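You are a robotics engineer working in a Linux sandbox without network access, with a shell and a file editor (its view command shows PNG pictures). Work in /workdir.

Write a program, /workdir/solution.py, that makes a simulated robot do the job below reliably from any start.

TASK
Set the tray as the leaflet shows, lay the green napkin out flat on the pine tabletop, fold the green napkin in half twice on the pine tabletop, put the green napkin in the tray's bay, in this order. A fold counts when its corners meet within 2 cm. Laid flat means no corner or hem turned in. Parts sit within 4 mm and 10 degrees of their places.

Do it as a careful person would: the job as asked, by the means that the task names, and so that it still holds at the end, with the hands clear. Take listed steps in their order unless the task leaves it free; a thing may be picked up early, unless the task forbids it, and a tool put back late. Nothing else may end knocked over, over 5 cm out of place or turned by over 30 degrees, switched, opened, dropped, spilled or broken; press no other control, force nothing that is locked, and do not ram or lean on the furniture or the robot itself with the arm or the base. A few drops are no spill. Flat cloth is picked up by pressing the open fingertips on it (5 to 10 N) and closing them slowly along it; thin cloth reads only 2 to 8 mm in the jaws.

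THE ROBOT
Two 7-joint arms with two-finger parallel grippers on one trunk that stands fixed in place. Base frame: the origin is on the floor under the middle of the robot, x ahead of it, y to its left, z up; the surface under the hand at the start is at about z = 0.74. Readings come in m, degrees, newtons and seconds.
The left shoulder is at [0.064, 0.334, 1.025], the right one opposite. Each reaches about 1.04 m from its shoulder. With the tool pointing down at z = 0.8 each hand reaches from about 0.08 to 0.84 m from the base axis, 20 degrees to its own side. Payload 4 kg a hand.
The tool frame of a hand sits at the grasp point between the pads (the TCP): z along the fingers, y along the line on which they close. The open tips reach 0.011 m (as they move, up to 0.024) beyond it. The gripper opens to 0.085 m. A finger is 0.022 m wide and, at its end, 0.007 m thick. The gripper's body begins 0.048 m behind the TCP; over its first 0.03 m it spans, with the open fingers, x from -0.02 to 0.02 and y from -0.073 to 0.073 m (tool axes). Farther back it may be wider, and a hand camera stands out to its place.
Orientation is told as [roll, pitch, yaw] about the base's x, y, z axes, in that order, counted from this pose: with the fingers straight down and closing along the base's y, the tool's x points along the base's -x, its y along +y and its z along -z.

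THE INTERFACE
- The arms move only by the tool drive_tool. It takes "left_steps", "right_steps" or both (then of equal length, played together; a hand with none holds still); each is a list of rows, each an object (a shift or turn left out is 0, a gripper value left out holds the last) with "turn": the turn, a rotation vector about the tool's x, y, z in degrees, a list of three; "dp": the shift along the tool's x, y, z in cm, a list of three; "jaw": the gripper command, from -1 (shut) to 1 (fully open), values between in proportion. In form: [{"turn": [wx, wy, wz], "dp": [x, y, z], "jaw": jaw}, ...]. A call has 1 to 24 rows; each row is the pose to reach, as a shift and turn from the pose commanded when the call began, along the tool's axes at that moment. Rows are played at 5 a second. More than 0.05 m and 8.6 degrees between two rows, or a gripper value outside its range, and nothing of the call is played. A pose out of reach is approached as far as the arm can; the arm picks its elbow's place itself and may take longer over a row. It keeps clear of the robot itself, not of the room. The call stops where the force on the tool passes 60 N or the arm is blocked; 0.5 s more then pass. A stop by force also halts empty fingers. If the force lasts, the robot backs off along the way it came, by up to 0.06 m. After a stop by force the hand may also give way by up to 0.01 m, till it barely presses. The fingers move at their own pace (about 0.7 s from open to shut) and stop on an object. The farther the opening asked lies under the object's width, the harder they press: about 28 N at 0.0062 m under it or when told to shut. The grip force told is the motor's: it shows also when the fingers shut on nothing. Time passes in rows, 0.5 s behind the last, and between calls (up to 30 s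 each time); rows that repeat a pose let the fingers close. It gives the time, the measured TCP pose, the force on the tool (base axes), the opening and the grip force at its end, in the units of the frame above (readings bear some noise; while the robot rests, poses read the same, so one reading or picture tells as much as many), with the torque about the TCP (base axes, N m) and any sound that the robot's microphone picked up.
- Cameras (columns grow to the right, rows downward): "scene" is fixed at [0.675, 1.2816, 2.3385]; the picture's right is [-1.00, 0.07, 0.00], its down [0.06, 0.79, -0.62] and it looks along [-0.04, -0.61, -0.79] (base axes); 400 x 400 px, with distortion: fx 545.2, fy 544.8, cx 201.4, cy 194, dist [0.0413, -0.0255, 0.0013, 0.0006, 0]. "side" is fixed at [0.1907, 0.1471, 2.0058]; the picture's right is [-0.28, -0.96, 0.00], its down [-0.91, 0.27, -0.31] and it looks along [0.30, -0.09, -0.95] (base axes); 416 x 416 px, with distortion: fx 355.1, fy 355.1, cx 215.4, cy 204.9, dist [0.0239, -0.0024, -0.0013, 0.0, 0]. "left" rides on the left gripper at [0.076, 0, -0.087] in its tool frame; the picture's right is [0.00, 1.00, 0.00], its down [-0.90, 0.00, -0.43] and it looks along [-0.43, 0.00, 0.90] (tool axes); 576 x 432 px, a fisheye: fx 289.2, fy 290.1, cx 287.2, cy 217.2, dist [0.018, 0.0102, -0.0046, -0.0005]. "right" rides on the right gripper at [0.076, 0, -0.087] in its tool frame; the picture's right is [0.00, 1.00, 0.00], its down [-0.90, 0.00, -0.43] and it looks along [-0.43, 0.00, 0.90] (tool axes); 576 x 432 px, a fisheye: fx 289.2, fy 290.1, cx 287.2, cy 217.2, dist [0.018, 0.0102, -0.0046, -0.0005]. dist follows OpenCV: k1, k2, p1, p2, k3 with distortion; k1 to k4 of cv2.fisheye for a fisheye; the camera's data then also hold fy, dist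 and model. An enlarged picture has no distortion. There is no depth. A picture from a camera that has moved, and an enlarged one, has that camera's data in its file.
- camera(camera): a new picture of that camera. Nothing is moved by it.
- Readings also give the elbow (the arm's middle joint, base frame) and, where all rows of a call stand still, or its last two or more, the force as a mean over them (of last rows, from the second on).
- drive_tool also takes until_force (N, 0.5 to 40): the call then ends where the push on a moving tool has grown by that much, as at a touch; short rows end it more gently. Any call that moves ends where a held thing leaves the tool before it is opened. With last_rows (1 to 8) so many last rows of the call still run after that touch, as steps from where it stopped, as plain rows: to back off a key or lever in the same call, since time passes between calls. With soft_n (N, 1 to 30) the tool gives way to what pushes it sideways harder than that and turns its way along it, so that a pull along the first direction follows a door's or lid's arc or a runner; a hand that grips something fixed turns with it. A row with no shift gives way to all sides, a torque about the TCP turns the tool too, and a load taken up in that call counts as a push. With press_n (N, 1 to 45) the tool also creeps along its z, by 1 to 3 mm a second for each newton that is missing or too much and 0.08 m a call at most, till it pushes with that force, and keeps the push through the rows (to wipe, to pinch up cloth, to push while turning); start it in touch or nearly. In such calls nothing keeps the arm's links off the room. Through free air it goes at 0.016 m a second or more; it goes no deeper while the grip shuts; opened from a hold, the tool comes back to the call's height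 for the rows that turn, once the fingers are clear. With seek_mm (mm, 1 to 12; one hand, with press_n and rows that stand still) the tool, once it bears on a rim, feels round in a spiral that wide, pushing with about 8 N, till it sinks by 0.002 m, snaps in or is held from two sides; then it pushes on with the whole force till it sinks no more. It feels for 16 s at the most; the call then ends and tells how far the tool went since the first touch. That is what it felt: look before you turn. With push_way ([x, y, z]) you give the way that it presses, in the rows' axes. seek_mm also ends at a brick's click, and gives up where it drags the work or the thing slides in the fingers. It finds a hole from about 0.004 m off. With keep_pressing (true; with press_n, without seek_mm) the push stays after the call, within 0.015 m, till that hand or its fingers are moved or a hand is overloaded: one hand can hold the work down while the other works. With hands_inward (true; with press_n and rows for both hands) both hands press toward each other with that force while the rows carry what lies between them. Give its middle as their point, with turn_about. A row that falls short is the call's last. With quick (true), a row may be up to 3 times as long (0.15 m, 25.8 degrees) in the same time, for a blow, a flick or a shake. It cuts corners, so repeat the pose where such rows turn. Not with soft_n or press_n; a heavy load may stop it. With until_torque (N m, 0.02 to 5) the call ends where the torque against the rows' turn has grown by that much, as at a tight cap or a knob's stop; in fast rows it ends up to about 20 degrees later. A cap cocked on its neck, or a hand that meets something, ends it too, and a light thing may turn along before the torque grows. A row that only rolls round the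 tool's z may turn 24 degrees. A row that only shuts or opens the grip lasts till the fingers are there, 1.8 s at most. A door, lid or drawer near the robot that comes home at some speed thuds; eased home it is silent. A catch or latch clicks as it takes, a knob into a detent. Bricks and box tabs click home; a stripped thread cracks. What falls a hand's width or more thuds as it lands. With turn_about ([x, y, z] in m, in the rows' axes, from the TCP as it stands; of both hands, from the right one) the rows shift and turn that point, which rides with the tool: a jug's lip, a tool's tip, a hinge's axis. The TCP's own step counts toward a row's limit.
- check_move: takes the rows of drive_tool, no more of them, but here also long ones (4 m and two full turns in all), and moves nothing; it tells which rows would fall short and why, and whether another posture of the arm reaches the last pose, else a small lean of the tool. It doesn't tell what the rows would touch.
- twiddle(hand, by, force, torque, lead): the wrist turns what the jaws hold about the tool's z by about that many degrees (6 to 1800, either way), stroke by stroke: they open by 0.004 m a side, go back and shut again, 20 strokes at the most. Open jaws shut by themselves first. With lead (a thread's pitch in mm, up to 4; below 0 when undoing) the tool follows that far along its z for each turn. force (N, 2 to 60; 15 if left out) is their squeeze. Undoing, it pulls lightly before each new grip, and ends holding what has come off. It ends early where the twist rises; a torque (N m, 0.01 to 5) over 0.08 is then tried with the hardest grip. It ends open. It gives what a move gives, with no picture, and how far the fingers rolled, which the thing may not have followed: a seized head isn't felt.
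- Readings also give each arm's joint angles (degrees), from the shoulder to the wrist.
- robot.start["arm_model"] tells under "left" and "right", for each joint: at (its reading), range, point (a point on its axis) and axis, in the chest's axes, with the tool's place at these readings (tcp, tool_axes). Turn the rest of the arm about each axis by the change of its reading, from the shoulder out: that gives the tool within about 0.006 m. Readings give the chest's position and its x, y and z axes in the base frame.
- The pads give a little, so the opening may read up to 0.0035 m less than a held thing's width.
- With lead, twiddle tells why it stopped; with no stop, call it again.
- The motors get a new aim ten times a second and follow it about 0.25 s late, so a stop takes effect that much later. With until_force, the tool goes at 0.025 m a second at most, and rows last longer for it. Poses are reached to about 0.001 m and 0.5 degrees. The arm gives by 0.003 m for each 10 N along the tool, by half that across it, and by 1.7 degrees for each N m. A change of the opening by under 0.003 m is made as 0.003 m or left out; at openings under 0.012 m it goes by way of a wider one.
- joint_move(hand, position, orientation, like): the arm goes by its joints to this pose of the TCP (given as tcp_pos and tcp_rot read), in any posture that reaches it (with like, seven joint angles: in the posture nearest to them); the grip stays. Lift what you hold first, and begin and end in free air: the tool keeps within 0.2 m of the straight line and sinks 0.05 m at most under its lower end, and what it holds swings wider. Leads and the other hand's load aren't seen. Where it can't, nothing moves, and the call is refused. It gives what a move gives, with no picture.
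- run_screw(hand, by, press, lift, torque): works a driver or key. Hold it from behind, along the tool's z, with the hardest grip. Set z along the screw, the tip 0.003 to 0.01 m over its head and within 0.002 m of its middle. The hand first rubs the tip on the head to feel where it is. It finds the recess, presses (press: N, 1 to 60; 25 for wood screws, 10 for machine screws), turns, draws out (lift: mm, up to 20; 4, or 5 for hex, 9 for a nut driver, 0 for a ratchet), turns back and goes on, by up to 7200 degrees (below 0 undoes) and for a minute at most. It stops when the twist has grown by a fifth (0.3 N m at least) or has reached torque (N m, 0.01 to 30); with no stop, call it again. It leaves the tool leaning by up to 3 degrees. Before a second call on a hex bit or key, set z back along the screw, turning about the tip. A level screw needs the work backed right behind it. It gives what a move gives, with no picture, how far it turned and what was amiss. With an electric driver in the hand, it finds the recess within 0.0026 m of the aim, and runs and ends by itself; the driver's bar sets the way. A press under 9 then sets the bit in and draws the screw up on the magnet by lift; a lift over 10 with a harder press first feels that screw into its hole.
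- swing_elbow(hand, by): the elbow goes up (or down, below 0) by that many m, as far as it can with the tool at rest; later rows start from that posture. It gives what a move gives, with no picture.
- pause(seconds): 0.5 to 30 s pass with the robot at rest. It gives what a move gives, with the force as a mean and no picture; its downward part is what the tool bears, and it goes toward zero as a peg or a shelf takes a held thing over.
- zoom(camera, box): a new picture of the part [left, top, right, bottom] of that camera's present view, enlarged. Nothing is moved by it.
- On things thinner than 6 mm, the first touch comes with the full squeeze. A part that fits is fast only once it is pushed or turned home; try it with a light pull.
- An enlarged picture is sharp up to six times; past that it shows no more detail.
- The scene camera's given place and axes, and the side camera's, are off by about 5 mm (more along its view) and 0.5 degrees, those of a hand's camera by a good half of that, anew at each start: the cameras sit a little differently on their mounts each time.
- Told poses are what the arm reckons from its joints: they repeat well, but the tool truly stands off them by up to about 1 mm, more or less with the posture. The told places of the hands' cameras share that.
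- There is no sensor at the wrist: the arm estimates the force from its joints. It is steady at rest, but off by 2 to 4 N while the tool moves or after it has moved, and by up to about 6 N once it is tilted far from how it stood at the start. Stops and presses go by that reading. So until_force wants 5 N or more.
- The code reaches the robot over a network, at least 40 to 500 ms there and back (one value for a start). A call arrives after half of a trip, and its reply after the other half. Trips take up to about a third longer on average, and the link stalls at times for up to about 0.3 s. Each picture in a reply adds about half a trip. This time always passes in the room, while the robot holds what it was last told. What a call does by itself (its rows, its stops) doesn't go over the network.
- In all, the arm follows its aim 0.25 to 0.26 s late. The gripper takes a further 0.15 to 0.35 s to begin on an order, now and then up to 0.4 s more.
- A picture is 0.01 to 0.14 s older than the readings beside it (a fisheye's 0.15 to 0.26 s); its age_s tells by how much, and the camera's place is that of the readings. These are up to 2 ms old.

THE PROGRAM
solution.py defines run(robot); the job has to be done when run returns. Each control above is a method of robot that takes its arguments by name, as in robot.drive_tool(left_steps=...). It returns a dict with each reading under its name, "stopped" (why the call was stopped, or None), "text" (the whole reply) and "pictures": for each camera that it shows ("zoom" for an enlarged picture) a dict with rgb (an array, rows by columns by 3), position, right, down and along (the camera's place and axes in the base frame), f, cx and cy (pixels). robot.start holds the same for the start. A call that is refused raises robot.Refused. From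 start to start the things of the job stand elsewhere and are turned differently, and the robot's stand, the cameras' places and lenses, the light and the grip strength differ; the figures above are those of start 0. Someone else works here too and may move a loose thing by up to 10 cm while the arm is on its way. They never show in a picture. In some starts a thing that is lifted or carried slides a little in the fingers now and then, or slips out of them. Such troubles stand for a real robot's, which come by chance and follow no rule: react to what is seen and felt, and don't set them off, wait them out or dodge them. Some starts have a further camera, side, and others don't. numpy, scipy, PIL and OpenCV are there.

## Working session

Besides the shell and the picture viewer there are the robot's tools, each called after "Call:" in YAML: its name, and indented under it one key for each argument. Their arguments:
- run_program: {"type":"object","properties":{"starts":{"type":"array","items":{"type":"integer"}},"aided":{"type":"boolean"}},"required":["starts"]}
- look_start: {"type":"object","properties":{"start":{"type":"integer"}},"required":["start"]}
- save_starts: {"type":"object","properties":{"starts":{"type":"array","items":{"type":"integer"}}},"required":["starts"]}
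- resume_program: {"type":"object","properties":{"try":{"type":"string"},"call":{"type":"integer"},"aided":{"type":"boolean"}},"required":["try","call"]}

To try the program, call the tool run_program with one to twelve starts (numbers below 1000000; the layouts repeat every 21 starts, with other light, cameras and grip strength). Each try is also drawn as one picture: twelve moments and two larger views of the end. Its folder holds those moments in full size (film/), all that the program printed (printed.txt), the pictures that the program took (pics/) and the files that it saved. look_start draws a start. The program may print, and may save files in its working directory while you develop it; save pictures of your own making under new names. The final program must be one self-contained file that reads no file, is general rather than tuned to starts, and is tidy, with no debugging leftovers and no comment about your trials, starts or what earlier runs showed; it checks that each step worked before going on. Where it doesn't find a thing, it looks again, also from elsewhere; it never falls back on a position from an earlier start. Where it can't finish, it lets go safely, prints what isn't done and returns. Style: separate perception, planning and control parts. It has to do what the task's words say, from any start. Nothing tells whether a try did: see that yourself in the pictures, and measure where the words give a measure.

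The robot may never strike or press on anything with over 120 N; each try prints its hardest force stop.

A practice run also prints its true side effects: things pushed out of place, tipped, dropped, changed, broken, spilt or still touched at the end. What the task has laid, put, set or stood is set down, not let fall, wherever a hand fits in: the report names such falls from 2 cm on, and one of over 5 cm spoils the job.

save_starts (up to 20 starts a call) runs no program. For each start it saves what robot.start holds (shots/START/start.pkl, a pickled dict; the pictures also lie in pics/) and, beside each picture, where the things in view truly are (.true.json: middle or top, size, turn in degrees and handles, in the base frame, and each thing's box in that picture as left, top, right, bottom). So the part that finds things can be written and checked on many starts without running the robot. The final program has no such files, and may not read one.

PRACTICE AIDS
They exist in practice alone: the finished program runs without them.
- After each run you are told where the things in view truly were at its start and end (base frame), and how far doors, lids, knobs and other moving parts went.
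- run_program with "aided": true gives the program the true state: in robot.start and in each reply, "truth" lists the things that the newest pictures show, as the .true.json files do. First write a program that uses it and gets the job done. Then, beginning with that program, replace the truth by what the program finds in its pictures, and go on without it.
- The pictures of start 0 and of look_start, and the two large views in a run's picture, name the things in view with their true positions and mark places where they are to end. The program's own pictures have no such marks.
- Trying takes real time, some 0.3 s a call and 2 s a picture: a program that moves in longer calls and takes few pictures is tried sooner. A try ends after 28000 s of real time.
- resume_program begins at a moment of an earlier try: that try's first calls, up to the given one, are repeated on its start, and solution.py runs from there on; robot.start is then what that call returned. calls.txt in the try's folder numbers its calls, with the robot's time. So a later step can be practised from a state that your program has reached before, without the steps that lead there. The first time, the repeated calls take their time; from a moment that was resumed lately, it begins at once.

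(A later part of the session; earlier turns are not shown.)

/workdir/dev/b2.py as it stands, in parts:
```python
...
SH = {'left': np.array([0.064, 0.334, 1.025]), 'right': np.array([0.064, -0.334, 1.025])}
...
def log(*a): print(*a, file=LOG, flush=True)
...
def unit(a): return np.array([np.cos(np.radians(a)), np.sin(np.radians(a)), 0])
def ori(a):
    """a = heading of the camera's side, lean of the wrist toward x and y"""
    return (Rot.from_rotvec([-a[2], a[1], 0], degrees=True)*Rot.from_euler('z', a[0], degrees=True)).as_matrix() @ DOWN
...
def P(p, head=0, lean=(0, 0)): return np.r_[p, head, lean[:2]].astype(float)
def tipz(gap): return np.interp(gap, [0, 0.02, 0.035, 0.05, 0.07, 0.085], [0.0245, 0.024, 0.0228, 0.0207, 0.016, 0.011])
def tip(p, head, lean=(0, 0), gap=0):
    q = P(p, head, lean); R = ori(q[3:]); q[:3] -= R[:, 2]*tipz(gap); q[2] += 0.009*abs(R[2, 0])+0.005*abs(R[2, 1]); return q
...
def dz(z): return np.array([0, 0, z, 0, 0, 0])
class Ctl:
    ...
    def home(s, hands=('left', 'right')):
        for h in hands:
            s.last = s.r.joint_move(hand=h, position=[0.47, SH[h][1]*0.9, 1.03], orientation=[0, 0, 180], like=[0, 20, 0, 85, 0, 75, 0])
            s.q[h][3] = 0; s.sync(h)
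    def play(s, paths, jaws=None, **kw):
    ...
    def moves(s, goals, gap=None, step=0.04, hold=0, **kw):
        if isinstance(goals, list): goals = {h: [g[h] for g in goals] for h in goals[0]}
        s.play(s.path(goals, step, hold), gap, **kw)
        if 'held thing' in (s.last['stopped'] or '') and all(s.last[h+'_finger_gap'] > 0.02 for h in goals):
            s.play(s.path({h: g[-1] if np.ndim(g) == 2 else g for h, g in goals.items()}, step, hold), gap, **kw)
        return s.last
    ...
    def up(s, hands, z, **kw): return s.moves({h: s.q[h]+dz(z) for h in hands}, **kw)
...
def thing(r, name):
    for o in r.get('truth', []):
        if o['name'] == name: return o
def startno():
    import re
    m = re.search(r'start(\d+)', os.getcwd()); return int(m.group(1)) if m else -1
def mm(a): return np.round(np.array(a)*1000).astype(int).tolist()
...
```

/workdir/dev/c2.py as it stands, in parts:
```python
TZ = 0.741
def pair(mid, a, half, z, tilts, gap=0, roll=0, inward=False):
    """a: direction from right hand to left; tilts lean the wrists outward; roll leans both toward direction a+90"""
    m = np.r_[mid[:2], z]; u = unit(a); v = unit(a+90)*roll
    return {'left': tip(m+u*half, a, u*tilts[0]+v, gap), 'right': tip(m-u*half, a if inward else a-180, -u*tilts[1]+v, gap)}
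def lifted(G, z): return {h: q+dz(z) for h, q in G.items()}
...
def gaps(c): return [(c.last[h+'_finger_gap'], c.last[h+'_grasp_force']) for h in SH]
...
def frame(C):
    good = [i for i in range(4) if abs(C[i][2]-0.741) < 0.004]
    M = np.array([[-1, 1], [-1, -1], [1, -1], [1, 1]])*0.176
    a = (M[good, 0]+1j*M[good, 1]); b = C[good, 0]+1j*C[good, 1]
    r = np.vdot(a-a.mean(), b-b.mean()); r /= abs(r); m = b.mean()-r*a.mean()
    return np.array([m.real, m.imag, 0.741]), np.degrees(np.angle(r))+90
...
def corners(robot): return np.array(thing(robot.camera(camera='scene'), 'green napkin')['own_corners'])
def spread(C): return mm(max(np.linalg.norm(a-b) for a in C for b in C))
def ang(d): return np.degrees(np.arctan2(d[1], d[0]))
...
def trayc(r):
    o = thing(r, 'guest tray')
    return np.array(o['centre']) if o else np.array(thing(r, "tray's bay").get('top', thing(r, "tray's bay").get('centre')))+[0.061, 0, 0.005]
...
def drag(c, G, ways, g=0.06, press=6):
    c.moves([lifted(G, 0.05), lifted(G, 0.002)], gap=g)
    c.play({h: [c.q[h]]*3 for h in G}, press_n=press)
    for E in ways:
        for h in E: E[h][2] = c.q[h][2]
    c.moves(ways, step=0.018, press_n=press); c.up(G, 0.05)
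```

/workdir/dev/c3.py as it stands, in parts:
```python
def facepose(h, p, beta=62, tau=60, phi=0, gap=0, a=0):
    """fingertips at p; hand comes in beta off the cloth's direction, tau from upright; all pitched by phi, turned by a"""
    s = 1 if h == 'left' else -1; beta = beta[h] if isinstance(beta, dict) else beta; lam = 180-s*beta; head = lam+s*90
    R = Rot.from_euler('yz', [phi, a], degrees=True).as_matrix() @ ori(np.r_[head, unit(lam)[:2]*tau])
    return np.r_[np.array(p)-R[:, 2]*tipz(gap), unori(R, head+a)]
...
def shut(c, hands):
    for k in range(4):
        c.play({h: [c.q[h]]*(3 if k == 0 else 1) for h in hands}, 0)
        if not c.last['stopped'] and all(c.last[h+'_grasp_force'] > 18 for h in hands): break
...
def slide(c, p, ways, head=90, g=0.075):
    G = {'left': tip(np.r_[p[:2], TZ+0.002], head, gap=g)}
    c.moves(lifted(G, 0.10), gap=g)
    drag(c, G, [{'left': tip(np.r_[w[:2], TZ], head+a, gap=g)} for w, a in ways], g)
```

View /workdir/dev/a.png

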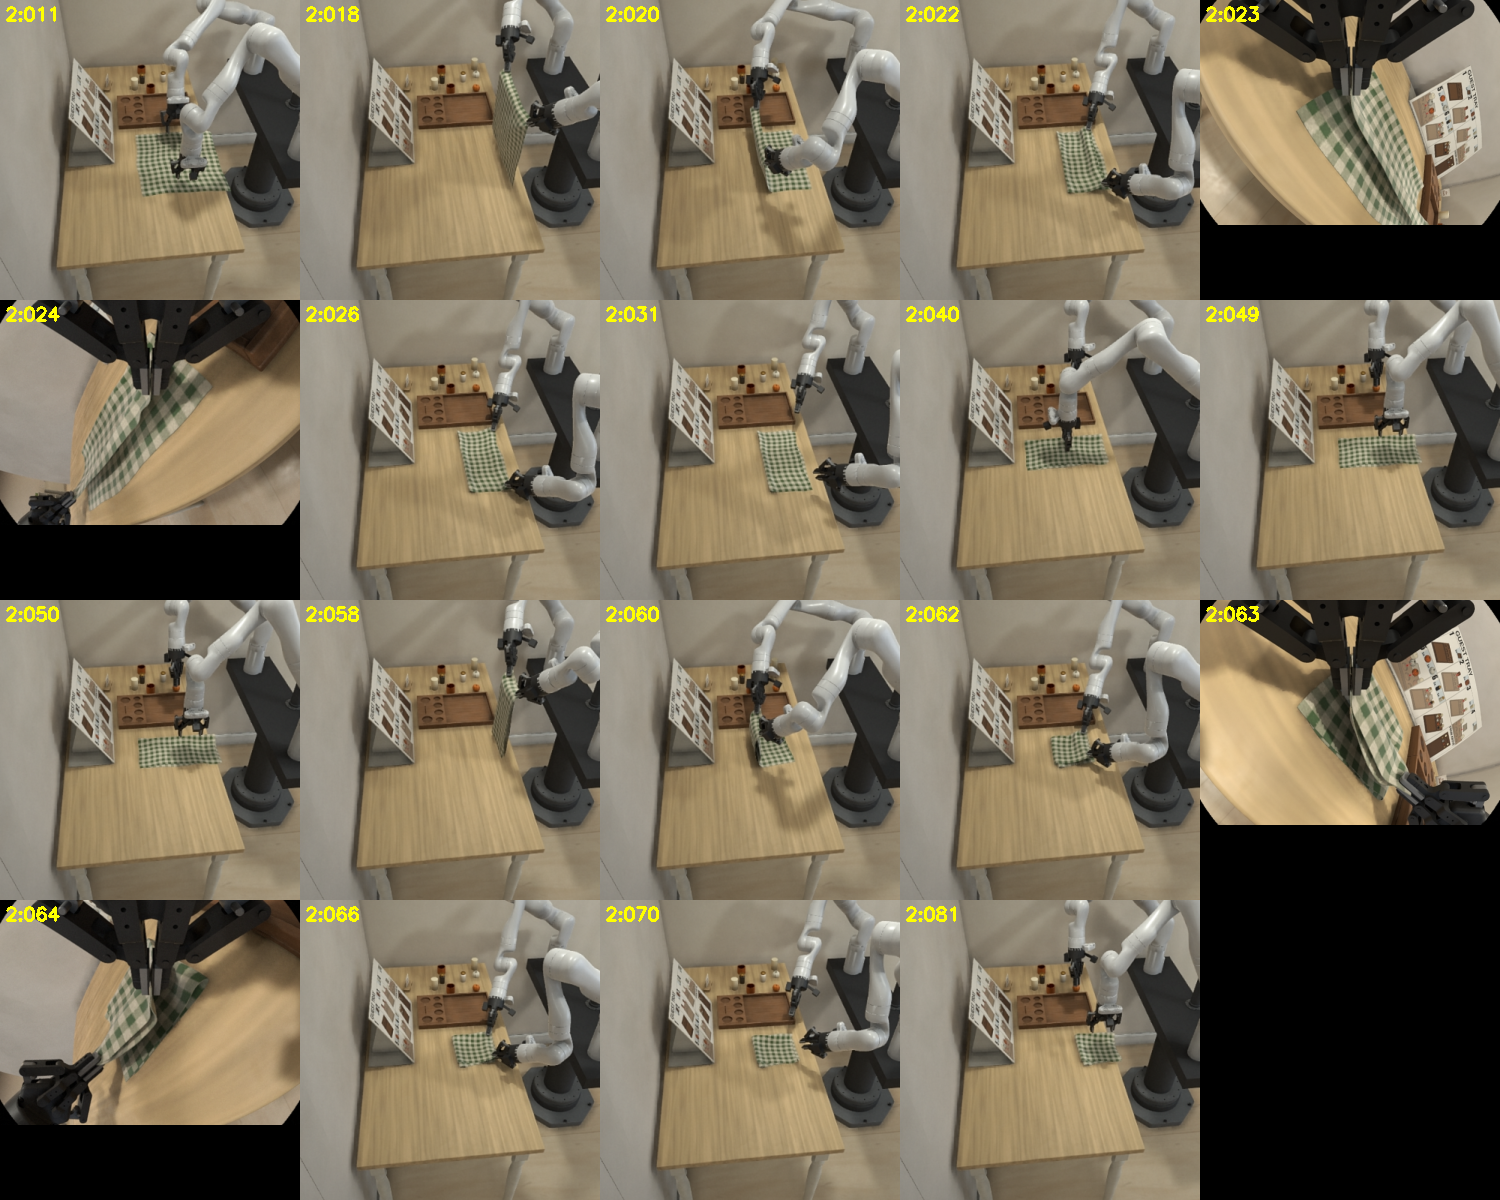

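```bash
cd /workdir
cat >> dev/c3.py <<'E'
def facegrab(c, pts, beta, tau, g=0.04):
    f = lambda back, up, t=tau: {h: facepose(h, pts[h]+[-back, 0, up], beta, t, gap=0.02) for h in pts}
    c.moves([f(-0.12, 0.12, tau*0.8), f(0.02, 0.05), f(0.035, 0)], gap=g, hold=1)
    c.moves(f(0, 0), step=0.012, hold=1)
    shut(c, pts); log('grab', gaps(c))
def facerelease(c, hands, g=0.018, mode=0):
    c.play({h: [c.q[h]]*4 for h in hands}, g)
    u = {h: -ori(c.q[h][3:])[:, 2]*([1, 1, 0] if mode == 0 else [0, 1, 0] if mode == 1 else [1, 1, 1]) for h in hands}; u = {h: x/np.linalg.norm(x) for h, x in u.items()}
    c.moves({h: c.q[h]+np.r_[u[h]*0.036+[0, 0, 0.004], 0, 0, 0] for h in hands}, step=0.012)
    c.moves({h: [c.q[h]+dz(0.04), c.q[h]+[0.06, 0, 0.1, 0, 0, 0]] for h in hands}, hold=1)
def fold(c, xe, second, mode, zrel, beta=62, tau=52, phi=20, lay=0.21, ov=0.03):
    robot = c.r; C = corners(robot); O = np.array([xe, 0.33, TZ]); log('edge', mm(C-O))
    if second:
        k0 = C[[1, 2]].mean(0); pts = {'left': np.array([xe-0.012, k0[1]-0.02, 0.740]), 'right': np.array([xe-0.012, k0[1]-0.145, 0.743])}
    else: pts = {'left': np.array([xe-0.012, C[0][1]-0.02, 0.740]), 'right': np.array([xe-0.012, C[1][1]+0.02, 0.740])}
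    K = {'left': k0} if second else {'left': C[0], 'right': C[1]}
    off = {h: pts[h]-K[h] for h in K}
    facegrab(c, pts, beta, tau)
    L = 0.35-(ov-0.012); Z = {'left': 0, 'right': 0}; ym = (pts['left'][1]+pts['right'][1])/2; hs = 0.0625 if second else 0.1565
    def f(x, z, ph, d=Z): return {h: facepose(h, np.array([x, ym+(hs if h == 'left' else -hs), z])+d[h], beta, tau, ph) for h in pts}
    x0 = xe+0.04
    c.moves([{h: c.q[h]+[0.004, 0, 0.03, 0, 0, 0] for h in SH}, f(xe+0.025, TZ+0.15, phi), f(x0, TZ+L+0.005, phi)], step=0.025, hold=3)
    c.moves([f(x0+lay*k, TZ+L+0.005-(L+0.005-0.165)*k**1.25, phi) for k in np.linspace(0.125, 1, 8)], step=0.02)
    xt = x0+(0.065 if second else 0.035)
    c.moves([f((xt+x0+lay)/2+0.01, TZ+0.12, phi*0.7), f(xt+0.045, TZ+0.07, phi*0.4), f(xt+0.015, TZ+0.04, 0)], step=0.018, hold=1)
    C = corners(robot); log('near', mm(C-O))
    for h in SH: robot.camera(camera=h)
    now = {h: np.array([xt+0.015, ym+(hs if h == 'left' else -hs), 0]) for h in SH}
    if second:
        e = (C[[0, 3]].mean(0)+off['left']-now['left'])*[1, 1, 0]; d = {'left': e+[0.006, 0, 0], 'right': e+[0.006, 0, 0]}
    else:
        e = {'left': C[3]+off['left']-now['left'], 'right': C[2]+off['right']-now['right']}
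        dx = (e['left'][0]+e['right'][0])/2; tw = ((e['left'][0]-e['right'][0])/2+(e['left'][1]+e['right'][1])/2+0.004)/2
        d = {'left': np.array([dx+0.9*tw, tw, 0]), 'right': np.array([dx-0.9*tw, tw, 0])}
    c.moves(f(xt+0.015, zrel, 0, d), step=0.01, hold=1)
    facerelease(c, SH, mode=mode); D = corners(robot)
    pred = {h: now[h]+d[h]-off[h] for h in off}
    if second: log('free', mm(D-O), 'shift', mm(D[1]-pred['left'])[:2], mm(D[2]-pred['left'])[:2], 'low', mm(D[0]-C[0])[:2], 'ERR2', spread(D))
    else: log('shift', mm(D[0]-pred['left'])[:2], mm(D[1]-pred['right'])[:2], 'low', mm(D[3]-C[3])[:2], mm(D[2]-C[2])[:2], 'd', mm(d['left'])[:2], mm(d['right'])[:2], 'ERR1', mm(D[3]-D[0]), mm(D[2]-D[1]))
    return D
E
cat > dev/m.py <<'E'
def main(robot):
    c = Ctl(robot); v = startno(); var = v//21
    C = np.array(thing(robot.start, 'green napkin')['own_corners']); t = trayc(robot.start); xe = t[0]-0.215; ov = 0.03; mode = var % 3
    log('start', v, 'xe', xe, mode); c.home(); yc = 0.35; O = np.array([xe, 0.33, TZ])
    t0 = (5, 20); pr = lambda x, y, a: pair([x, y], a, 0.12, TZ, t0, 0.06, inward=True)
    for k in range(3):
        m, a = frame(C)
        if k and abs(a-90) < 3 and abs(m[1]-yc) < 0.015: break
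        G = pr(m[0], m[1], a); c.moves(lifted(G, 0.10), gap=0.06)
        drag(c, G, [pr(max(m[0], xe+0.2), m[1]+np.clip(yc-m[1], -0.02, 0.06), a), pr(xe+0.2, yc, 90)])
        C = corners(robot); log('flat', mm(C-O))
    a = ang(C[0]-C[1]); m = (C[0]+C[1])/2+unit(a-90)*0.13
    drag(c, pr(m[0], m[1], a), [pr(xe+0.13-ov, yc, 90)])
    C = fold(c, xe, False, mode, 0.758)
    park = P([xe+0.16, 0.0, 0.95], 150, (0, -20)); c.moves({'right': park})
    A, B = (C[0]+C[3])/2, (C[1]+C[2])/2; a = ang(A-B); m = (A+B)/2+unit(a-90)*0.08; y2 = 0.42
    slide(c, m, [(np.array([xe+0.21, yc-0.01]), 0), (np.array([xe+0.21, yc-0.01]), -a), (np.array([xe+0.2, y2]), -a)], a)
    C = corners(robot)
    A, B = (C[0]+C[3])/2, (C[1]+C[2])/2; a = ang(A-B); m = B+unit(a)*0.13+unit(a-90)*0.08
    slide(c, m, [(m, -a), (np.array([xe-ov+0.13, m[1]]), -a)], 90)
    C = fold(c, xe, True, mode, 0.762)
    c.moves({'right': park})
    o = C.mean(0); m = o+[0.075, -0.075, 0]
    slide(c, m, [(m+[xe-ov-o[0], 0, 0], 0)], 90)
    C = corners(robot); o = C.mean(0); log('edge3', mm(C-O), spread(C))
    pts = {'left': np.array([xe-0.012, o[1]-0.02, 0.740])}; bay = t-[0.061, 0, 0]
    c.moves({'right': P([0.45, -0.5, 1.0], 90)})
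    facegrab(c, pts, 45, 55)
    f = lambda p, z, tau: {'left': facepose('left', np.r_[p[:2], z], 45, tau)}
    end = bay+[-0.062, 0.062, 0]; st = bay+[0.06, -0.06, 0]
    c.moves([f(pts['left'], 0.77, 55), f(pts['left']+[0.06, 0, 0], 0.92, 35), f(pts['left']+[0.16, -0.04, 0], 1.02, 15), f(st, 1.02, 15), f(st, 0.98, 15)], step=0.028, hold=3)
    C = corners(robot); log('hang3', spread(C), gaps(c))
    c.moves([f(st+(end-st)*k, 0.768+(0.98-0.768)*(1-k**1.25), 15+10*k) for k in np.linspace(0, 1, 9)], step=0.018, hold=1)
    robot.camera(camera='left'); facerelease(c, ['left'], mode=2); c.moves({'left': P(np.r_[bay[:2]+[0.06, 0.0], 1.0], 180+20, (0, 0))})
    robot.camera(camera='left'); C = corners(robot); log('END', mm(C-bay), spread(C))
E
cat dev/b2.py dev/c2.py dev/c3.py dev/m.py > solution.py; python3 -c "import ast;ast.parse(open('solution.py').read())"
```

```text
(no output)
```

Call:
run_program:
  starts: [12,2,31,29,42,49]
  aided: true

```text
start 12: the program ran to its end; ended at 94 s after 41 calls; force stops 0; side effects: none; picture: runs/022_start12/film.png
truly, at the start (base frame, m): copper cup middle [0.52, -0.454, 0.76], turned -143.0 degrees; copper cup middle [0.72, -0.371, 0.76], turned -10.0 degrees; salt shaker middle [0.535, -0.534, 0.769], turned 126.0 degrees; pepper shaker middle [0.333, -0.546, 0.769], turned -28.0 degrees; mini white pumpkin middle [0.335, -0.467, 0.76], turned 98.0 degrees; mini orange pumpkin middle [0.428, -0.431, 0.761], turned -106.0 degrees; thanks card middle [0.657, -0.466, 0.776], turned -91.0 degrees; votive candle middle [0.443, -0.577, 0.774], turned 81.0 degrees; votive candle middle [0.351, -0.399, 0.774], turned 75.0 degrees; green napkin middle [0.473, 0.18, 0.74], its own corners [[0.313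, 0.381, 0.741], [0.277, 0.029, 0.741], [0.625, -0.012, 0.741], [0.661, 0.339, 0.741]], 100% lying open; pine tabletop top [0.59, -0.05, 0.74], turned -90.0 degrees; tray's bay top [0.434, -0.22, 0.748], turned -90.0 degrees; card block middle [0.657, -0.466, 0.748], turned -91.0 degrees; guest tray middle [0.495, -0.22, 0.753], turned -90.0 degrees
truly, at the end (base frame, m): copper cup middle [0.52, -0.454, 0.76], turned -143.0 degrees; copper cup middle [0.72, -0.371, 0.76], turned -10.0 degrees; salt shaker middle [0.535, -0.534, 0.769], turned 126.0 degrees; pepper shaker middle [0.333, -0.546, 0.769], turned -28.0 degrees; mini white pumpkin middle [0.335, -0.467, 0.76], turned 98.0 degrees; mini orange pumpkin middle [0.428, -0.431, 0.761], turned -106.0 degrees; thanks card middle [0.657, -0.466, 0.776], turned -91.0 degrees; votive candle middle [0.443, -0.577, 0.774], turned 81.0 degrees; votive candle middle [0.351, -0.399, 0.774], turned 75.0 degrees; green napkin middle [0.421, 0.415, 0.741], its own corners [[0.6, 0.499, 0.746], [0.259, 0.494, 0.738], [0.248, 0.493, 0.728], [0.596, 0.498, 0.741]], 53% lying open; pine tabletop top [0.59, -0.05, 0.74], turned -90.0 degrees; tray's bay top [0.434, -0.22, 0.748], turned -90.0 degrees

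start 2: the program ran to its end; ended at 138 s after 65 calls; force stops 0; side effects: none; picture: runs/022_start2/film.png
truly, at the start (base frame, m): copper cup middle [0.647, -0.184, 0.76], turned 45.0 degrees; copper cup middle [0.679, -0.368, 0.76], turned 62.0 degrees; salt shaker middle [0.57, -0.277, 0.769], turned -19.0 degrees; pepper shaker middle [0.683, -0.275, 0.769], turned 87.0 degrees; mini white pumpkin middle [0.494, -0.308, 0.76], turned -145.0 degrees; mini orange pumpkin middle [0.513, -0.183, 0.761], turned -105.0 degrees; thanks card middle [0.868, -0.248, 0.776], turned -101.0 degrees; votive candle middle [0.728, -0.221, 0.774], turned -90.0 degrees; votive candle middle [0.491, -0.39, 0.774], turned -114.0 degrees; green napkin middle [0.645, 0.318, 0.74], its own corners [[0.477, 0.512, 0.741], [0.455, 0.16, 0.741], [0.805, 0.132, 0.741], [0.827, 0.484, 0.741]], 100% lying open; pine tabletop top [0.74, 0.15, 0.74], turned -90.0 degrees; tray's bay top [0.584, -0.02, 0.748], turned -90.0 degrees; guest tray middle [0.645, -0.02, 0.753], turned -90.0 degrees
truly, at the end (base frame, m): copper cup middle [0.647, -0.184, 0.76], turned 45.0 degrees; copper cup middle [0.679, -0.368, 0.76], turned 62.0 degrees; salt shaker middle [0.57, -0.277, 0.769], turned -19.0 degrees; pepper shaker middle [0.683, -0.275, 0.769], turned 87.0 degrees; mini white pumpkin middle [0.494, -0.308, 0.76], turned -145.0 degrees; mini orange pumpkin middle [0.513, -0.183, 0.761], turned -105.0 degrees; thanks card middle [0.868, -0.248, 0.776], turned -101.0 degrees; votive candle middle [0.728, -0.221, 0.774], turned -90.0 degrees; votive candle middle [0.491, -0.39, 0.774], turned -114.0 degrees; green napkin middle [0.485, 0.416, 0.744],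 its own corners [[0.407, 0.509, 0.738], [0.404, 0.5, 0.743], [0.404, 0.496, 0.738], [0.391, 0.482, 0.733]], 27% lying open; pine tabletop top [0.74, 0.15, 0.74], turned -90.0 degrees; tray's bay top [0.583, -0.024, 0.748], turned -89.0 degrees; guest tray middle [0.644, -0.023, 0.753], turned -89.0 degrees; card block middle [0.868, -0.248, 0.748], turned -101.0 degrees

start 31: the program ran to its end; ended at 96 s after 41 calls; force stops 0; side effects: none; picture: runs/022_start31/film.png
truly, at the start (base frame, m): copper cup middle [0.397, -0.331, 0.76], turned 167.0 degrees; copper cup middle [0.792, -0.293, 0.76], turned 160.0 degrees; salt shaker middle [0.331, -0.376, 0.769], turned 50.0 degrees; pepper shaker middle [0.354, -0.221, 0.769], turned -115.0 degrees; mini white pumpkin middle [0.669, -0.36, 0.76], turned -26.0 degrees; mini orange pumpkin middle [0.487, -0.212, 0.761], turned -82.0 degrees; thanks card middle [0.693, -0.256, 0.776], turned -82.0 degrees; votive candle middle [0.567, -0.215, 0.774], turned -94.0 degrees; votive candle middle [0.424, -0.267, 0.774], turned -180.0 degrees; green napkin middle [0.455, 0.393, 0.74], its own corners [[0.33, 0.617, 0.741], [0.246, 0.276, 0.719], [0.573, 0.177, 0.741], [0.666, 0.518, 0.741]], 100% lying open; pine tabletop top [0.59, 0.15, 0.74], turned -90.0 degrees; tray's bay top [0.434, -0.02, 0.748], turned -90.0 degrees; guest tray middle [0.495, -0.02, 0.753], turned -90.0 degrees; tray leaflet middle [0.793, 0.101, 0.873], turned -91.0 degrees; card block middle [0.693, -0.256, 0.748], turned -82.0 degrees
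truly, at the end (base frame, m): copper cup middle [0.397, -0.331, 0.76], turned 167.0 degrees; copper cup middle [0.792, -0.293, 0.76], turned 160.0 degrees; salt shaker middle [0.331, -0.376, 0.769], turned 50.0 degrees; pepper shaker middle [0.354, -0.221, 0.769], turned -115.0 degrees; mini white pumpkin middle [0.669, -0.36, 0.76], turned -26.0 degrees; mini orange pumpkin middle [0.487, -0.212, 0.761], turned -82.0 degrees; thanks card middle [0.693, -0.256, 0.776], turned -82.0 degrees; votive candle middle [0.567, -0.215, 0.774], turned -94.0 degrees; votive candle middle [0.424, -0.267, 0.774], turned -180.0 degrees; green napkin middle [0.424, 0.413, 0.741], its own corners [[0.603, 0.498, 0.742], [0.257, 0.496, 0.741], [0.25, 0.495, 0.734], [0.601, 0.495, 0.741]], 52% lying open; pine tabletop top [0.59, 0.15, 0.74], turned -90.0 degrees; tray's bay top [0.438, -0.031, 0.748], turned -87.0 degrees

start 29: the program ran to its end; ended at 156 s after 70 calls; force stops 0; side effects: gt napkin is still touched; picture: runs/022_start29/film.png
truly, at the start (base frame, m): copper cup middle [0.455, -0.464, 0.76], turned 3.0 degrees; copper cup middle [0.443, -0.585, 0.76], turned 118.0 degrees; salt shaker middle [0.392, -0.513, 0.769], turned -170.0 degrees; pepper shaker middle [0.395, -0.379, 0.769], turned 76.0 degrees; mini white pumpkin middle [0.674, -0.585, 0.76], turned -112.0 degrees; mini orange pumpkin middle [0.477, -0.396, 0.761], turned -92.0 degrees; thanks card middle [0.758, -0.47, 0.776], turned -112.0 degrees; votive candle middle [0.84, -0.533, 0.774], turned 131.0 degrees; votive candle middle [0.58, -0.418, 0.774], turned -136.0 degrees; green napkin middle [0.551, 0.112, 0.74], its own corners [[0.465, 0.354, 0.741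], [0.347, 0.034, 0.695], [0.631, -0.105, 0.763], [0.778, 0.198, 0.741]], 100% lying open; pine tabletop top [0.69, -0.05, 0.74], turned -90.0 degrees; tray's bay top [0.534, -0.22, 0.748], turned -90.0 degrees; card block middle [0.758, -0.47, 0.748], turned -112.0 degrees; guest tray middle [0.595, -0.22, 0.753], turned -90.0 degrees
truly, at the end (base frame, m): copper cup middle [0.455, -0.464, 0.76], turned 3.0 degrees; copper cup middle [0.443, -0.585, 0.76], turned 118.0 degrees; salt shaker middle [0.392, -0.513, 0.769], turned -170.0 degrees; pepper shaker middle [0.395, -0.379, 0.769], turned 76.0 degrees; mini white pumpkin middle [0.674, -0.585, 0.76], turned -112.0 degrees; mini orange pumpkin middle [0.477, -0.396, 0.761], turned -92.0 degrees; thanks card middle [0.758, -0.47, 0.776], turned -112.0 degrees; votive candle middle [0.84, -0.533, 0.774], turned 131.0 degrees; votive candle middle [0.58, -0.418, 0.774], turned -136.0 degrees; green napkin middle [0.551, 0.242, 0.927], its own corners [[0.554, 0.257, 1.045], [0.547, 0.247, 1.042], [0.546, 0.246, 1.039], [0.534, 0.235, 1.038]], 10% lying open; pine tabletop top [0.69, -0.05, 0.74], turned -90.0 degrees; tray's bay top [0.534, -0.22, 0.748], turned -90.0 degrees; card block middle [0.758, -0.47, 0.748], turned -112.0 degrees; guest tray middle [0.595, -0.22, 0.753], turned -90.0 degrees

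start 42: the program ran to its end; ended at 168 s after 70 calls; force stops 0; side effects: gt napkin is still touched; picture: runs/022_start42/film.png
truly, at the start (base frame, m): copper cup middle [0.554, -0.364, 0.76], turned -65.0 degrees; copper cup middle [0.787, -0.336, 0.76], turned 67.0 degrees; salt shaker middle [0.378, -0.365, 0.769], turned -26.0 degrees; pepper shaker middle [0.375, -0.511, 0.769], turned -60.0 degrees; mini white pumpkin middle [0.466, -0.447, 0.76], turned -93.0 degrees; mini orange pumpkin middle [0.437, -0.367, 0.761], turned -81.0 degrees; thanks card middle [0.695, -0.387, 0.776], turned -85.0 degrees; votive candle middle [0.483, -0.529, 0.774], turned 29.0 degrees; votive candle middle [0.536, -0.445, 0.774], turned 42.0 degrees; green napkin middle [0.523, 0.171, 0.74], its own corners [[0.335, 0.346, 0.741], [0.351, -0.007, 0.741], [0.702, 0.003, 0.741], [0.686, 0.355, 0.741]], 100% lying open; pine tabletop top [0.64, 0.0, 0.74], turned -90.0 degrees; tray's bay top [0.484, -0.17, 0.748], turned -90.0 degrees; guest tray middle [0.545, -0.17, 0.753], turned -90.0 degrees; card block middle [0.695, -0.387, 0.748], turned -85.0 degrees; tray leaflet middle [0.849, -0.05, 0.873], turned -90.0 degrees
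truly, at the end (base frame, m): copper cup middle [0.554, -0.364, 0.76], turned -65.0 degrees; copper cup middle [0.787, -0.336, 0.76], turned 67.0 degrees; salt shaker middle [0.378, -0.365, 0.769], turned -26.0 degrees; pepper shaker middle [0.375, -0.511, 0.769], turned -60.0 degrees; mini white pumpkin middle [0.466, -0.447, 0.76], turned -93.0 degrees; mini orange pumpkin middle [0.437, -0.367, 0.761], turned -81.0 degrees; thanks card middle [0.695, -0.387, 0.776], turned -85.0 degrees; votive candle middle [0.483, -0.529, 0.774], turned 29.0 degrees; votive candle middle [0.536, -0.445, 0.774], turned 42.0 degrees; green napkin middle [0.506, 0.2, 0.931], its own corners [[0.512, 0.215, 1.033], [0.5, 0.202, 1.041], [0.495, 0.198, 1.038], [0.487, 0.194, 1.044]], 10% lying open; pine tabletop top [0.64, 0.0, 0.74], turned -90.0 degrees; tray's bay top [0.484, -0.17, 0.748], turned -90.0 degrees; card block middle [0.695, -0.387, 0.748], turned -85.0 degrees; guest tray middle [0.545, -0.17, 0.753], turned -90.0 degrees

start 49: the program ran to its end; ended at 154 s after 64 calls; force stops 0; side effects: none; picture: runs/022_start49/film.png
truly, at the start (base frame, m): copper cup middle [0.383, -0.336, 0.76], turned -115.0 degrees; copper cup middle [0.587, -0.254, 0.76], turned 168.0 degrees; salt shaker middle [0.515, -0.292, 0.769], turned 90.0 degrees; pepper shaker middle [0.453, -0.352, 0.769], turned -86.0 degrees; mini white pumpkin middle [0.367, -0.241, 0.76], turned 33.0 degrees; mini orange pumpkin middle [0.459, -0.267, 0.761], turned -92.0 degrees; thanks card middle [0.703, -0.28, 0.776], turned -91.0 degrees; votive candle middle [0.804, -0.21, 0.774], turned 124.0 degrees; votive candle middle [0.613, -0.352, 0.774], turned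 24.0 degrees; green napkin middle [0.524, 0.246, 0.74], its own corners [[0.307, 0.384, 0.741], [0.387, 0.04, 0.748], [0.73, 0.112, 0.741], [0.651, 0.456, 0.741]], 100% lying open; pine tabletop top [0.64, 0.1, 0.74], turned -90.0 degrees; tray's bay top [0.484, -0.07, 0.748], turned -90.0 degrees; guest tray middle [0.545, -0.07, 0.753], turned -90.0 degrees; tray leaflet middle [0.849, 0.05, 0.873], turned -90.0 degrees; card block middle [0.703, -0.28, 0.748], turned -91.0 degrees
truly, at the end (base frame, m): copper cup middle [0.383, -0.336, 0.76], turned -115.0 degrees; copper cup middle [0.587, -0.254, 0.76], turned 168.0 degrees; salt shaker middle [0.515, -0.292, 0.769], turned 90.0 degrees; pepper shaker middle [0.453, -0.352, 0.769], turned -86.0 degrees; mini white pumpkin middle [0.367, -0.241, 0.76], turned 33.0 degrees; mini orange pumpkin middle [0.459, -0.267, 0.761], turned -92.0 degrees; thanks card middle [0.703, -0.28, 0.776], turned -91.0 degrees; votive candle middle [0.804, -0.21, 0.774], turned 124.0 degrees; votive candle middle [0.613, -0.352, 0.774], turned 24.0 degrees; green napkin middle [0.391, 0.404, 0.744], its own corners [[0.305, 0.492, 0.739], [0.306, 0.485, 0.743], [0.303, 0.471, 0.74], [0.3, 0.475, 0.738]], 26% lying open; pine tabletop top [0.64, 0.1, 0.74], turned -90.0 degrees; tray's bay top [0.488, -0.061, 0.748], turned -93.0 degrees; guest tray middle [0.549, -0.064, 0.753], turned -93.0 degrees; card block middle [0.703, -0.28, 0.748], turned -91.0 degrees; tray leaflet middle [0.849, 0.05, 0.873], turned -90.0 degrees
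```

```bash
cd /workdir; for d in runs/022_*; do cat $d/log.txt; done
```

```text
start 12 xe 0.28 0
flat [[26, 197, 0], [28, -156, 0], [375, -162, 0], [376, 192, 0]]
edge [[-25, 198, -3], [-28, -155, -8], [318, -165, 0], [322, 188, 0]]
grab [(0.0015, 32.9), (0.0015, 32.8)]
near [[84, 192, 52], [88, -140, 46], [69, -172, 0], [56, 182, 0]]
shift [-1, -3] [-2, 8] low [0, 0] [0, 0] d [-22, -10] [-4, -10] ERR1 [2, -3, -4] [1, -15, -1]
edge [[320, 169, 5], [-21, 164, -3], [-32, 163, -13], [316, 168, 0]]
short left [  0.224   0.49    0.755 208.    -24.413  45.913] [  0.228   0.49    0.771 207.898 -24.174  46.153] 0.382  [-65.7, 55.8, 22.5, 119.4, -45.1, 69.6, -79.9]
short right [  0.224   0.332   0.758 152.    -24.413 -45.913] [  0.236   0.332   0.794 152.097 -24.491 -45.758] 0.457  [93.4, 53.9, 17.0, 105.9, -16.6, -27.2, 81.1]
RuntimeError: short
start 2 xe 0.43000000000000005 0
flat [[29, 201, 0], [24, -152, 0], [375, -161, 0], [373, 193, 0]]
edge [[-28, 197, -4], [-27, -155, -7], [321, -161, 0], [318, 193, 0]]
grab [(0.0023, 24.4), (0.0019, 25.0)]
near [[78, 191, 56], [79, -150, 54], [74, -166, 0], [66, 186, 0]]
shift [-9, -5] [-3, 0] low [0, 0] [0, 0] d [-9, -5] [0, -5] ERR1 [10, -1, -1] [2, -5, -7]
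edge [[323, 173, 1], [-25, 167, 3], [-28, 165, -7], [322, 163, 0]]
grab [(0.0046, 25.4), (0.0019, 25.4)]
near [[93, 180, 0], [112, 161, 54], [109, 157, 51], [76, 153, 0]]
free [[93, 180, 0], [91, 170, 2], [89, 167, 0], [76, 153, 0]] shift [1, 4] [-1, 1] low [0, 0] ERR2 32
edge3 [[-23, 179, -3], [-26, 170, 2], [-26, 166, -3], [-39, 152, -8]] 32
short right [ 0.45 -0.5   1.   90.    0.    0.  ] [  0.545  -0.156   0.964 131.425  -0.064 -14.124] 0.547 stopped in row 7 (right hand): the arm was blocked (upper ar [-21.0, 43.0, -60.5, 82.9, 26.4, 66.8, 93.2]
RuntimeError: short
start 29 xe 0.38 1
flat [[28, 191, 0], [37, -161, 0], [381, -157, 1], [376, 193, 0]]
edge [[-25, 195, -3], [-26, -155, -5], [318, -162, 1], [323, 187, 0]]
grab [(0.0015, 29.1), (0.0021, 29.9)]
near [[84, 192, 53], [81, -150, 53], [86, -171, 0], [69, 177, 0]]
shift [-6, -4] [-3, 2] low [0, 0] [0, 0] d [-9, -11] [11, -11] ERR1 [7, -4, -2] [2, -5, -3]
edge [[322, 169, 2], [-26, 165, -1], [-29, 163, -9], [318, 161, 0]]
grab [(0.0039, 30.1), (0.0021, 29.5)]
near [[95, 173, 0], [110, 159, 54], [111, 152, 49], [79, 148, 0]]
free [[95, 173, 0], [91, 162, 3], [91, 158, 1], [79, 148, 0]] shift [-2, 2] [-2, -3] low [0, 0] ERR2 30
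edge3 [[-22, 173, -3], [-26, 161, 3], [-26, 158, -1], [-37, 147, -5]] 30
grab [(0.0051, 29.6), (0.018, 0.1)]
short left [  0.55    0.155   1.044 225.    -10.607  10.607] [  0.543   0.243   1.041 224.661 -10.759  10.456] 0.527  [47.5, 63.2, 119.0, 90.4, -76.4, 117.4, -175.2]
RuntimeError: short
start 31 xe 0.28 1
flat [[24, 201, 0], [27, -153, 0], [378, -155, 0], [370, 199, 0]]
edge [[-26, 198, -4], [-28, -154, -7], [320, -163, 0], [321, 191, 0]]
grab [(0.0032, 20.9), (0.0016, 22.1)]
near [[82, 191, 53], [79, -149, 55], [70, -172, 0], [55, 181, 0]]
shift [-3, -5] [-2, 2] low [0, 0] [0, 0] d [-22, -11] [-3, -11] ERR1 [4, -2, -1] [1, -8, -1]
edge [[323, 168, 1], [-23, 166, 0], [-30, 165, -7], [321, 165, 0]]
short left [  0.224   0.492   0.755 208.    -24.413  45.913] [  0.229   0.493   0.771 207.949 -24.363  46.166] 0.384  [-63.4, 56.7, 26.1, 119.0, -46.6, 72.1, -77.9]
short right [  0.224   0.334   0.758 152.    -24.413 -45.913] [  0.235   0.333   0.792 151.803 -24.273 -45.761] 0.458  [93.0, 54.1, 16.4, 105.7, -17.2, -27.4, 81.5]
RuntimeError: short
start 42 xe 0.33000000000000007 2
flat [[26, 196, 0], [31, -158, 0], [380, -158, 0], [373, 196, 0]]
edge [[-27, 197, -4], [-26, -156, -6], [321, -162, 0], [320, 192, 0]]
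grab [(0.0019, 40.8), (0.0015, 40.8)]
near [[82, 189, 52], [82, -151, 53], [80, -167, 0], [70, 186, 0]]
shift [-2, -2] [-9, 4] low [0, 0] [-1, 0] d [-6, -6] [5, -6] ERR1 [3, -3, -1] [7, -9, -2]
edge [[323, 168, 1], [-22, 166, 1], [-30, 159, -6], [320, 165, 0]]
grab [(0.0027, 40.6), (0.0019, 40.2)]
near [[83, 163, 0], [117, 161, 55], [108, 149, 49], [64, 148, 13]]
free [[85, 158, 0], [75, 148, 9], [70, 142, 6], [59, 141, 5]] shift [-4, -8] [-9, -14] low [2, -5] ERR2 31
edge3 [[-10, 158, -1], [-24, 148, 5], [-28, 143, 1], [-40, 142, -1]] 34
grab [(0.0049, 40.6), (0.0179, 0.0)]
short left [  0.502   0.147   1.044 225.    -10.607  10.607] [  0.495   0.2     1.041 224.473 -10.863  10.776] 0.494  [57.3, 63.2, 123.6, 97.8, -72.3, 117.5, -175.3]
RuntimeError: short
start 49 xe 0.33000000000000007 2
flat [[24, 174, 0], [32, -162, 0], [371, -162, 0], [372, 191, 0]]
edge [[-29, 186, -2], [-29, -148, -7], [311, -157, 0], [319, 196, 0]]
grab [(0.0016, 23.8), (0.0016, 23.8)]
near [[80, 187, 53], [75, -148, 53], [78, -164, 0], [75, 189, 0]]
shift [-7, 1] [-17, 7] low [0, 0] [0, 0] d [2, -2] [5, -2] ERR1 [7, -5, -1] [17, -12, 0]
edge [[325, 171, 1], [-22, 172, -1], [-32, 154, -7], [320, 164, 0]]
grab [(0.0048, 23.5), (0.0019, 23.4)]
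near [[82, 162, 0], [118, 165, 57], [106, 146, 48], [75, 145, 0]]
free [[81, 162, 0], [82, 155, 2], [79, 140, 1], [75, 145, 0]] shift [-3, 2] [-6, -14] low [-1, 0] ERR2 22
edge3 [[-25, 162, -2], [-24, 155, 2], [-27, 141, -1], [-30, 145, -3]] 21
short right [ 0.45 -0.5   1.   90.    0.    0.  ] [  0.474  -0.158   0.967 131.387   0.158 -13.645] 0.488 stopped in row 7 (right hand): the arm was blocked (upper ar [-30.2, 42.1, -75.4, 96.1, 32.9, 65.1, 81.5]
RuntimeError: short
```

```bash
cd /workdir
cat > dev/c3.py <<'E'
def facepose(h, p, beta=60, tau=52, gap=0):
    s = 1 if h == 'left' else -1; lam = 180-s*beta; a = np.r_[lam-s*90-(360 if s < 0 else 0)*(lam-s*90 > 180), unit(lam)[:2]*tau]
    return np.r_[np.array(p)-ori(a)[:, 2]*tipz(gap), a]
def overpose(h, p, k, beta, tau, te, far):
    """k = 0: as grasped, 1: turned over"""
    s = 1 if h == 'left' else -1
    a = facepose(h, p, beta, tau)[3:]*(1-k)+np.array([s*90, far, s*te])*k
    return np.r_[np.array(p)-ori(a)[:, 2]*tipz(0), a]
def joints(c): return [np.round(c.last[h+'_joint angles']).astype(int).tolist() for h in SH]
def shut(c, hands):
    for k in range(4):
        c.play({h: [c.q[h]]*(3 if k == 0 else 1) for h in hands}, 0)
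        if not c.last['stopped'] and all(c.last[h+'_grasp_force'] > 18 for h in hands): break
def facegrab(c, pts, beta, tau, g=0.04):
    f = lambda back, up, t=tau: {h: facepose(h, pts[h]+[-back, 0, up], beta, t, gap=0.02) for h in pts}
    c.moves([f(-0.10, 0.12, tau*0.8), f(0.02, 0.05), f(0.032, 0)], gap=g, hold=1)
    c.moves(f(0, 0), step=0.012, hold=1)
    shut(c, pts); log('grab', gaps(c), joints(c))
def facerelease(c, hands, g=0.018):
    c.play({h: [c.q[h]]*4 for h in hands}, g)
    u = {h: -ori(c.q[h][3:])[:, 2] for h in hands}
    c.moves({h: c.q[h]+np.r_[u[h]*0.04+[0.006, 0, 0], 0, 0, 0] for h in hands}, step=0.012)
    c.up(hands, 0.08, hold=1)
def slide(c, p, ways, head=90, g=0.075):
    G = {'left': tip(np.r_[p[:2], TZ+0.002], head, gap=g)}
    c.moves(lifted(G, 0.10), gap=g)
    drag(c, G, [{'left': tip(np.r_[w[:2], TZ], head+a, gap=g)} for w, a in ways], g)
def fold(c, xe, second, held, low, te, far, zrel, beta=60, tau=52):
    robot = c.r; C = corners(robot); O = np.array([xe, 0.33, TZ]); log('edge', mm(C-O))
    if second:
        k0 = C[held].mean(0); pts = {'left': np.array([xe-0.012, k0[1]-0.02, 0.740]), 'right': np.array([xe-0.012, k0[1]-0.145, 0.743])}
    else: pts = {'left': np.array([xe-0.012, C[0][1]-0.02, 0.740]), 'right': np.array([xe-0.012, C[1][1]+0.02, 0.740])}
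    K = {'left': k0} if second else {'left': C[0], 'right': C[1]}
    off = {h: (pts[h]-K[h])*[-1, 1, 0] for h in K}
    facegrab(c, pts, beta, tau)
    Z = {'left': 0, 'right': 0}; ym = (pts['left'][1]+pts['right'][1])/2; hs = 0.0625 if second else 0.1565
    def f(x, z, k, d=Z): return {h: overpose(h, np.array([x, ym+(hs if h == 'left' else -hs), z])+d[h], k, beta, tau, te, far) for h in pts}
    c.moves([{h: c.q[h]+[0.002, 0, 0.025, 0, 0, 0] for h in SH}, f(xe+0.01, TZ+0.10, 0.4), f(xe+0.025, TZ+0.16, 0.7), f(xe+0.05, TZ+0.155, 0.85)], step=0.022, hold=1)
    A = corners(robot); xt = A[low][:, 0].mean()-0.022
    c.moves([f(xe+0.10, TZ+0.115, 1), f(xt-0.03, TZ+0.06, 1), f(xt-0.02, TZ+0.04, 1)], step=0.018, hold=1)
    C = corners(robot); log('near', mm(C-O), 'moved', mm((C-A)[low][:, :2]), joints(c))
    for h in SH: robot.camera(camera=h)
    now = {h: np.array([xt-0.02, ym+(hs if h == 'left' else -hs), 0]) for h in SH}
    if second:
        e = (C[low].mean(0)+off['left']-now['left'])*[1, 1, 0]-[0.004, 0, 0]; d = {'left': e, 'right': e}
    else:
        e = {'left': C[3]+off['left']-now['left'], 'right': C[2]+off['right']-now['right']}
        dx = (e['left'][0]+e['right'][0])/2-0.004; D = (e['left'][0]-e['right'][0])/2; tw = (D-(e['left'][1]+e['right'][1])/2-0.004)/2
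        d = {'left': np.array([dx+0.9*tw, -tw, 0]), 'right': np.array([dx-0.9*tw, -tw, 0])}
    c.moves(f(xt-0.02, zrel, 1, d), step=0.01, hold=1)
    facerelease(c, SH); D = corners(robot)
    pred = {h: now[h]+d[h]-off[h] for h in off}
    if second: log('free', mm(D-O), 'shift', mm(D[held]-pred['left'])[0][:2], mm(D[held]-pred['left'])[1][:2], 'low', mm((D-C)[low][:, :2]), 'ERR2', spread(D))
    else: log('shift', mm(D[0]-pred['left'])[:2], mm(D[1]-pred['right'])[:2], 'low', mm((D-C)[low][:, :2]), 'd', mm(d['left'])[:2], mm(d['right'])[:2], 'ERR1', mm(D[3]-D[0]), mm(D[2]-D[1]))
    return D
E
cat > dev/m.py <<'E'
def main(robot):
    c = Ctl(robot); v = startno(); var = v//21
    C = np.array(thing(robot.start, 'green napkin')['own_corners']); t = trayc(robot.start); xe = t[0]-0.215; ov = 0.03
    te, far, zrel = [(38, 0, 0.753), (38, 15, 0.753), (30, 15, 0.76)][var % 3]
    log('start', v, 'xe', xe, te, far, zrel); c.home(); yc = max(0.35 if xe < 0.35 else 0.3, t[1]+0.39); O = np.array([xe, 0.33, TZ])
    t0 = (5, 20); pr = lambda x, y, a: pair([x, y], a, 0.12, TZ, t0, 0.06)
    for k in range(3):
        m, a = frame(C)
        if k and abs(a-90) < 3 and abs(m[1]-yc) < 0.015: break
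        G = pr(m[0], m[1], a); c.moves(lifted(G, 0.10), gap=0.06)
        drag(c, G, [pr(max(m[0], xe+0.2), m[1]+np.clip(yc-m[1], -0.02, 0.06), a), pr(xe+0.2, yc, 90)])
        C = corners(robot)
    a = ang(C[0]-C[1]); m = (C[0]+C[1])/2+unit(a-90)*0.13
    drag(c, pr(m[0], m[1], a), [pr(xe+0.13-ov, yc, 90)])
    C = fold(c, xe, False, [0, 1], [3, 2], te, far, zrel)
    park = P([xe+0.16, -0.05, 0.95], -60, (0, -20)); c.moves({'right': park})
    A, B = (C[0]+C[3])/2, (C[1]+C[2])/2; a = ang(A-B); m = (A+B)/2-unit(a-90)*0.08; y2 = np.interp(xe, [0.28, 0.43], [0.42, 0.31])
    slide(c, m, [(np.array([xe+0.21, yc-0.01]), 0), (np.array([xe+0.21, yc-0.01]), 180-a), (np.array([xe+0.2, y2]), 180-a)], a-90)
    C = corners(robot)
    A, B = (C[0]+C[3])/2, (C[1]+C[2])/2; a = ang(B-A); m = A+unit(a)*0.13+unit(a-90)*0.08
    slide(c, m, [(m, -a), (np.array([xe-ov+0.13, m[1]]), -a)], 90)
    C = fold(c, xe, True, [0, 3], [1, 2], te, far, zrel+0.004)
    c.home(['right'])
    o = C.mean(0); m = o+[-0.078, -0.078, 0]
    slide(c, m, [(np.array([xe+0.13, 0.42]), 90), (np.array([xe-ov+0.078, 0.42]), 90)], 0)
    C = corners(robot); o = C.mean(0); log('edge3', mm(C-O), spread(C))
    pts = {'left': np.array([xe-0.012, o[1]-0.02, 0.740])}; bay = t-[0.061, 0, 0]
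    c.moves({'right': P([0.45, -0.5, 1.0], 0)})
    facegrab(c, pts, 45, 55)
    f = lambda p, z, tau: {'left': facepose('left', np.r_[p[:2], z], 45, tau)}
    end = bay+[-0.062, 0.062, 0]; st = bay+[0.06, -0.06, 0]
    c.moves([f(pts['left'], 0.77, 55), f(pts['left']+[0.06, 0, 0], 0.92, 35), f(pts['left']+[0.16, -0.04, 0], 1.02, 15), f(st, 1.02, 15), f(st, 0.98, 15)], step=0.028, hold=3)
    C = corners(robot); log('hang3', spread(C), gaps(c))
    c.moves([f(st+(end-st)*k, 0.768+(0.98-0.768)*(1-k**1.25), 15+10*k) for k in np.linspace(0, 1, 9)], step=0.018, hold=1)
    robot.camera(camera='left'); facerelease(c, ['left']); c.moves({'left': P(np.r_[bay[:2]+[0.0, 0.0], 1.0], 0, (0, 0))})
    robot.camera(camera='left'); C = corners(robot); log('END', mm(C-bay), spread(C))
E
cat dev/b2.py dev/c2.py dev/c3.py dev/m.py > solution.py; python3 -c "import ast;ast.parse(open('solution.py').read())"
```

```text
(no output)
```

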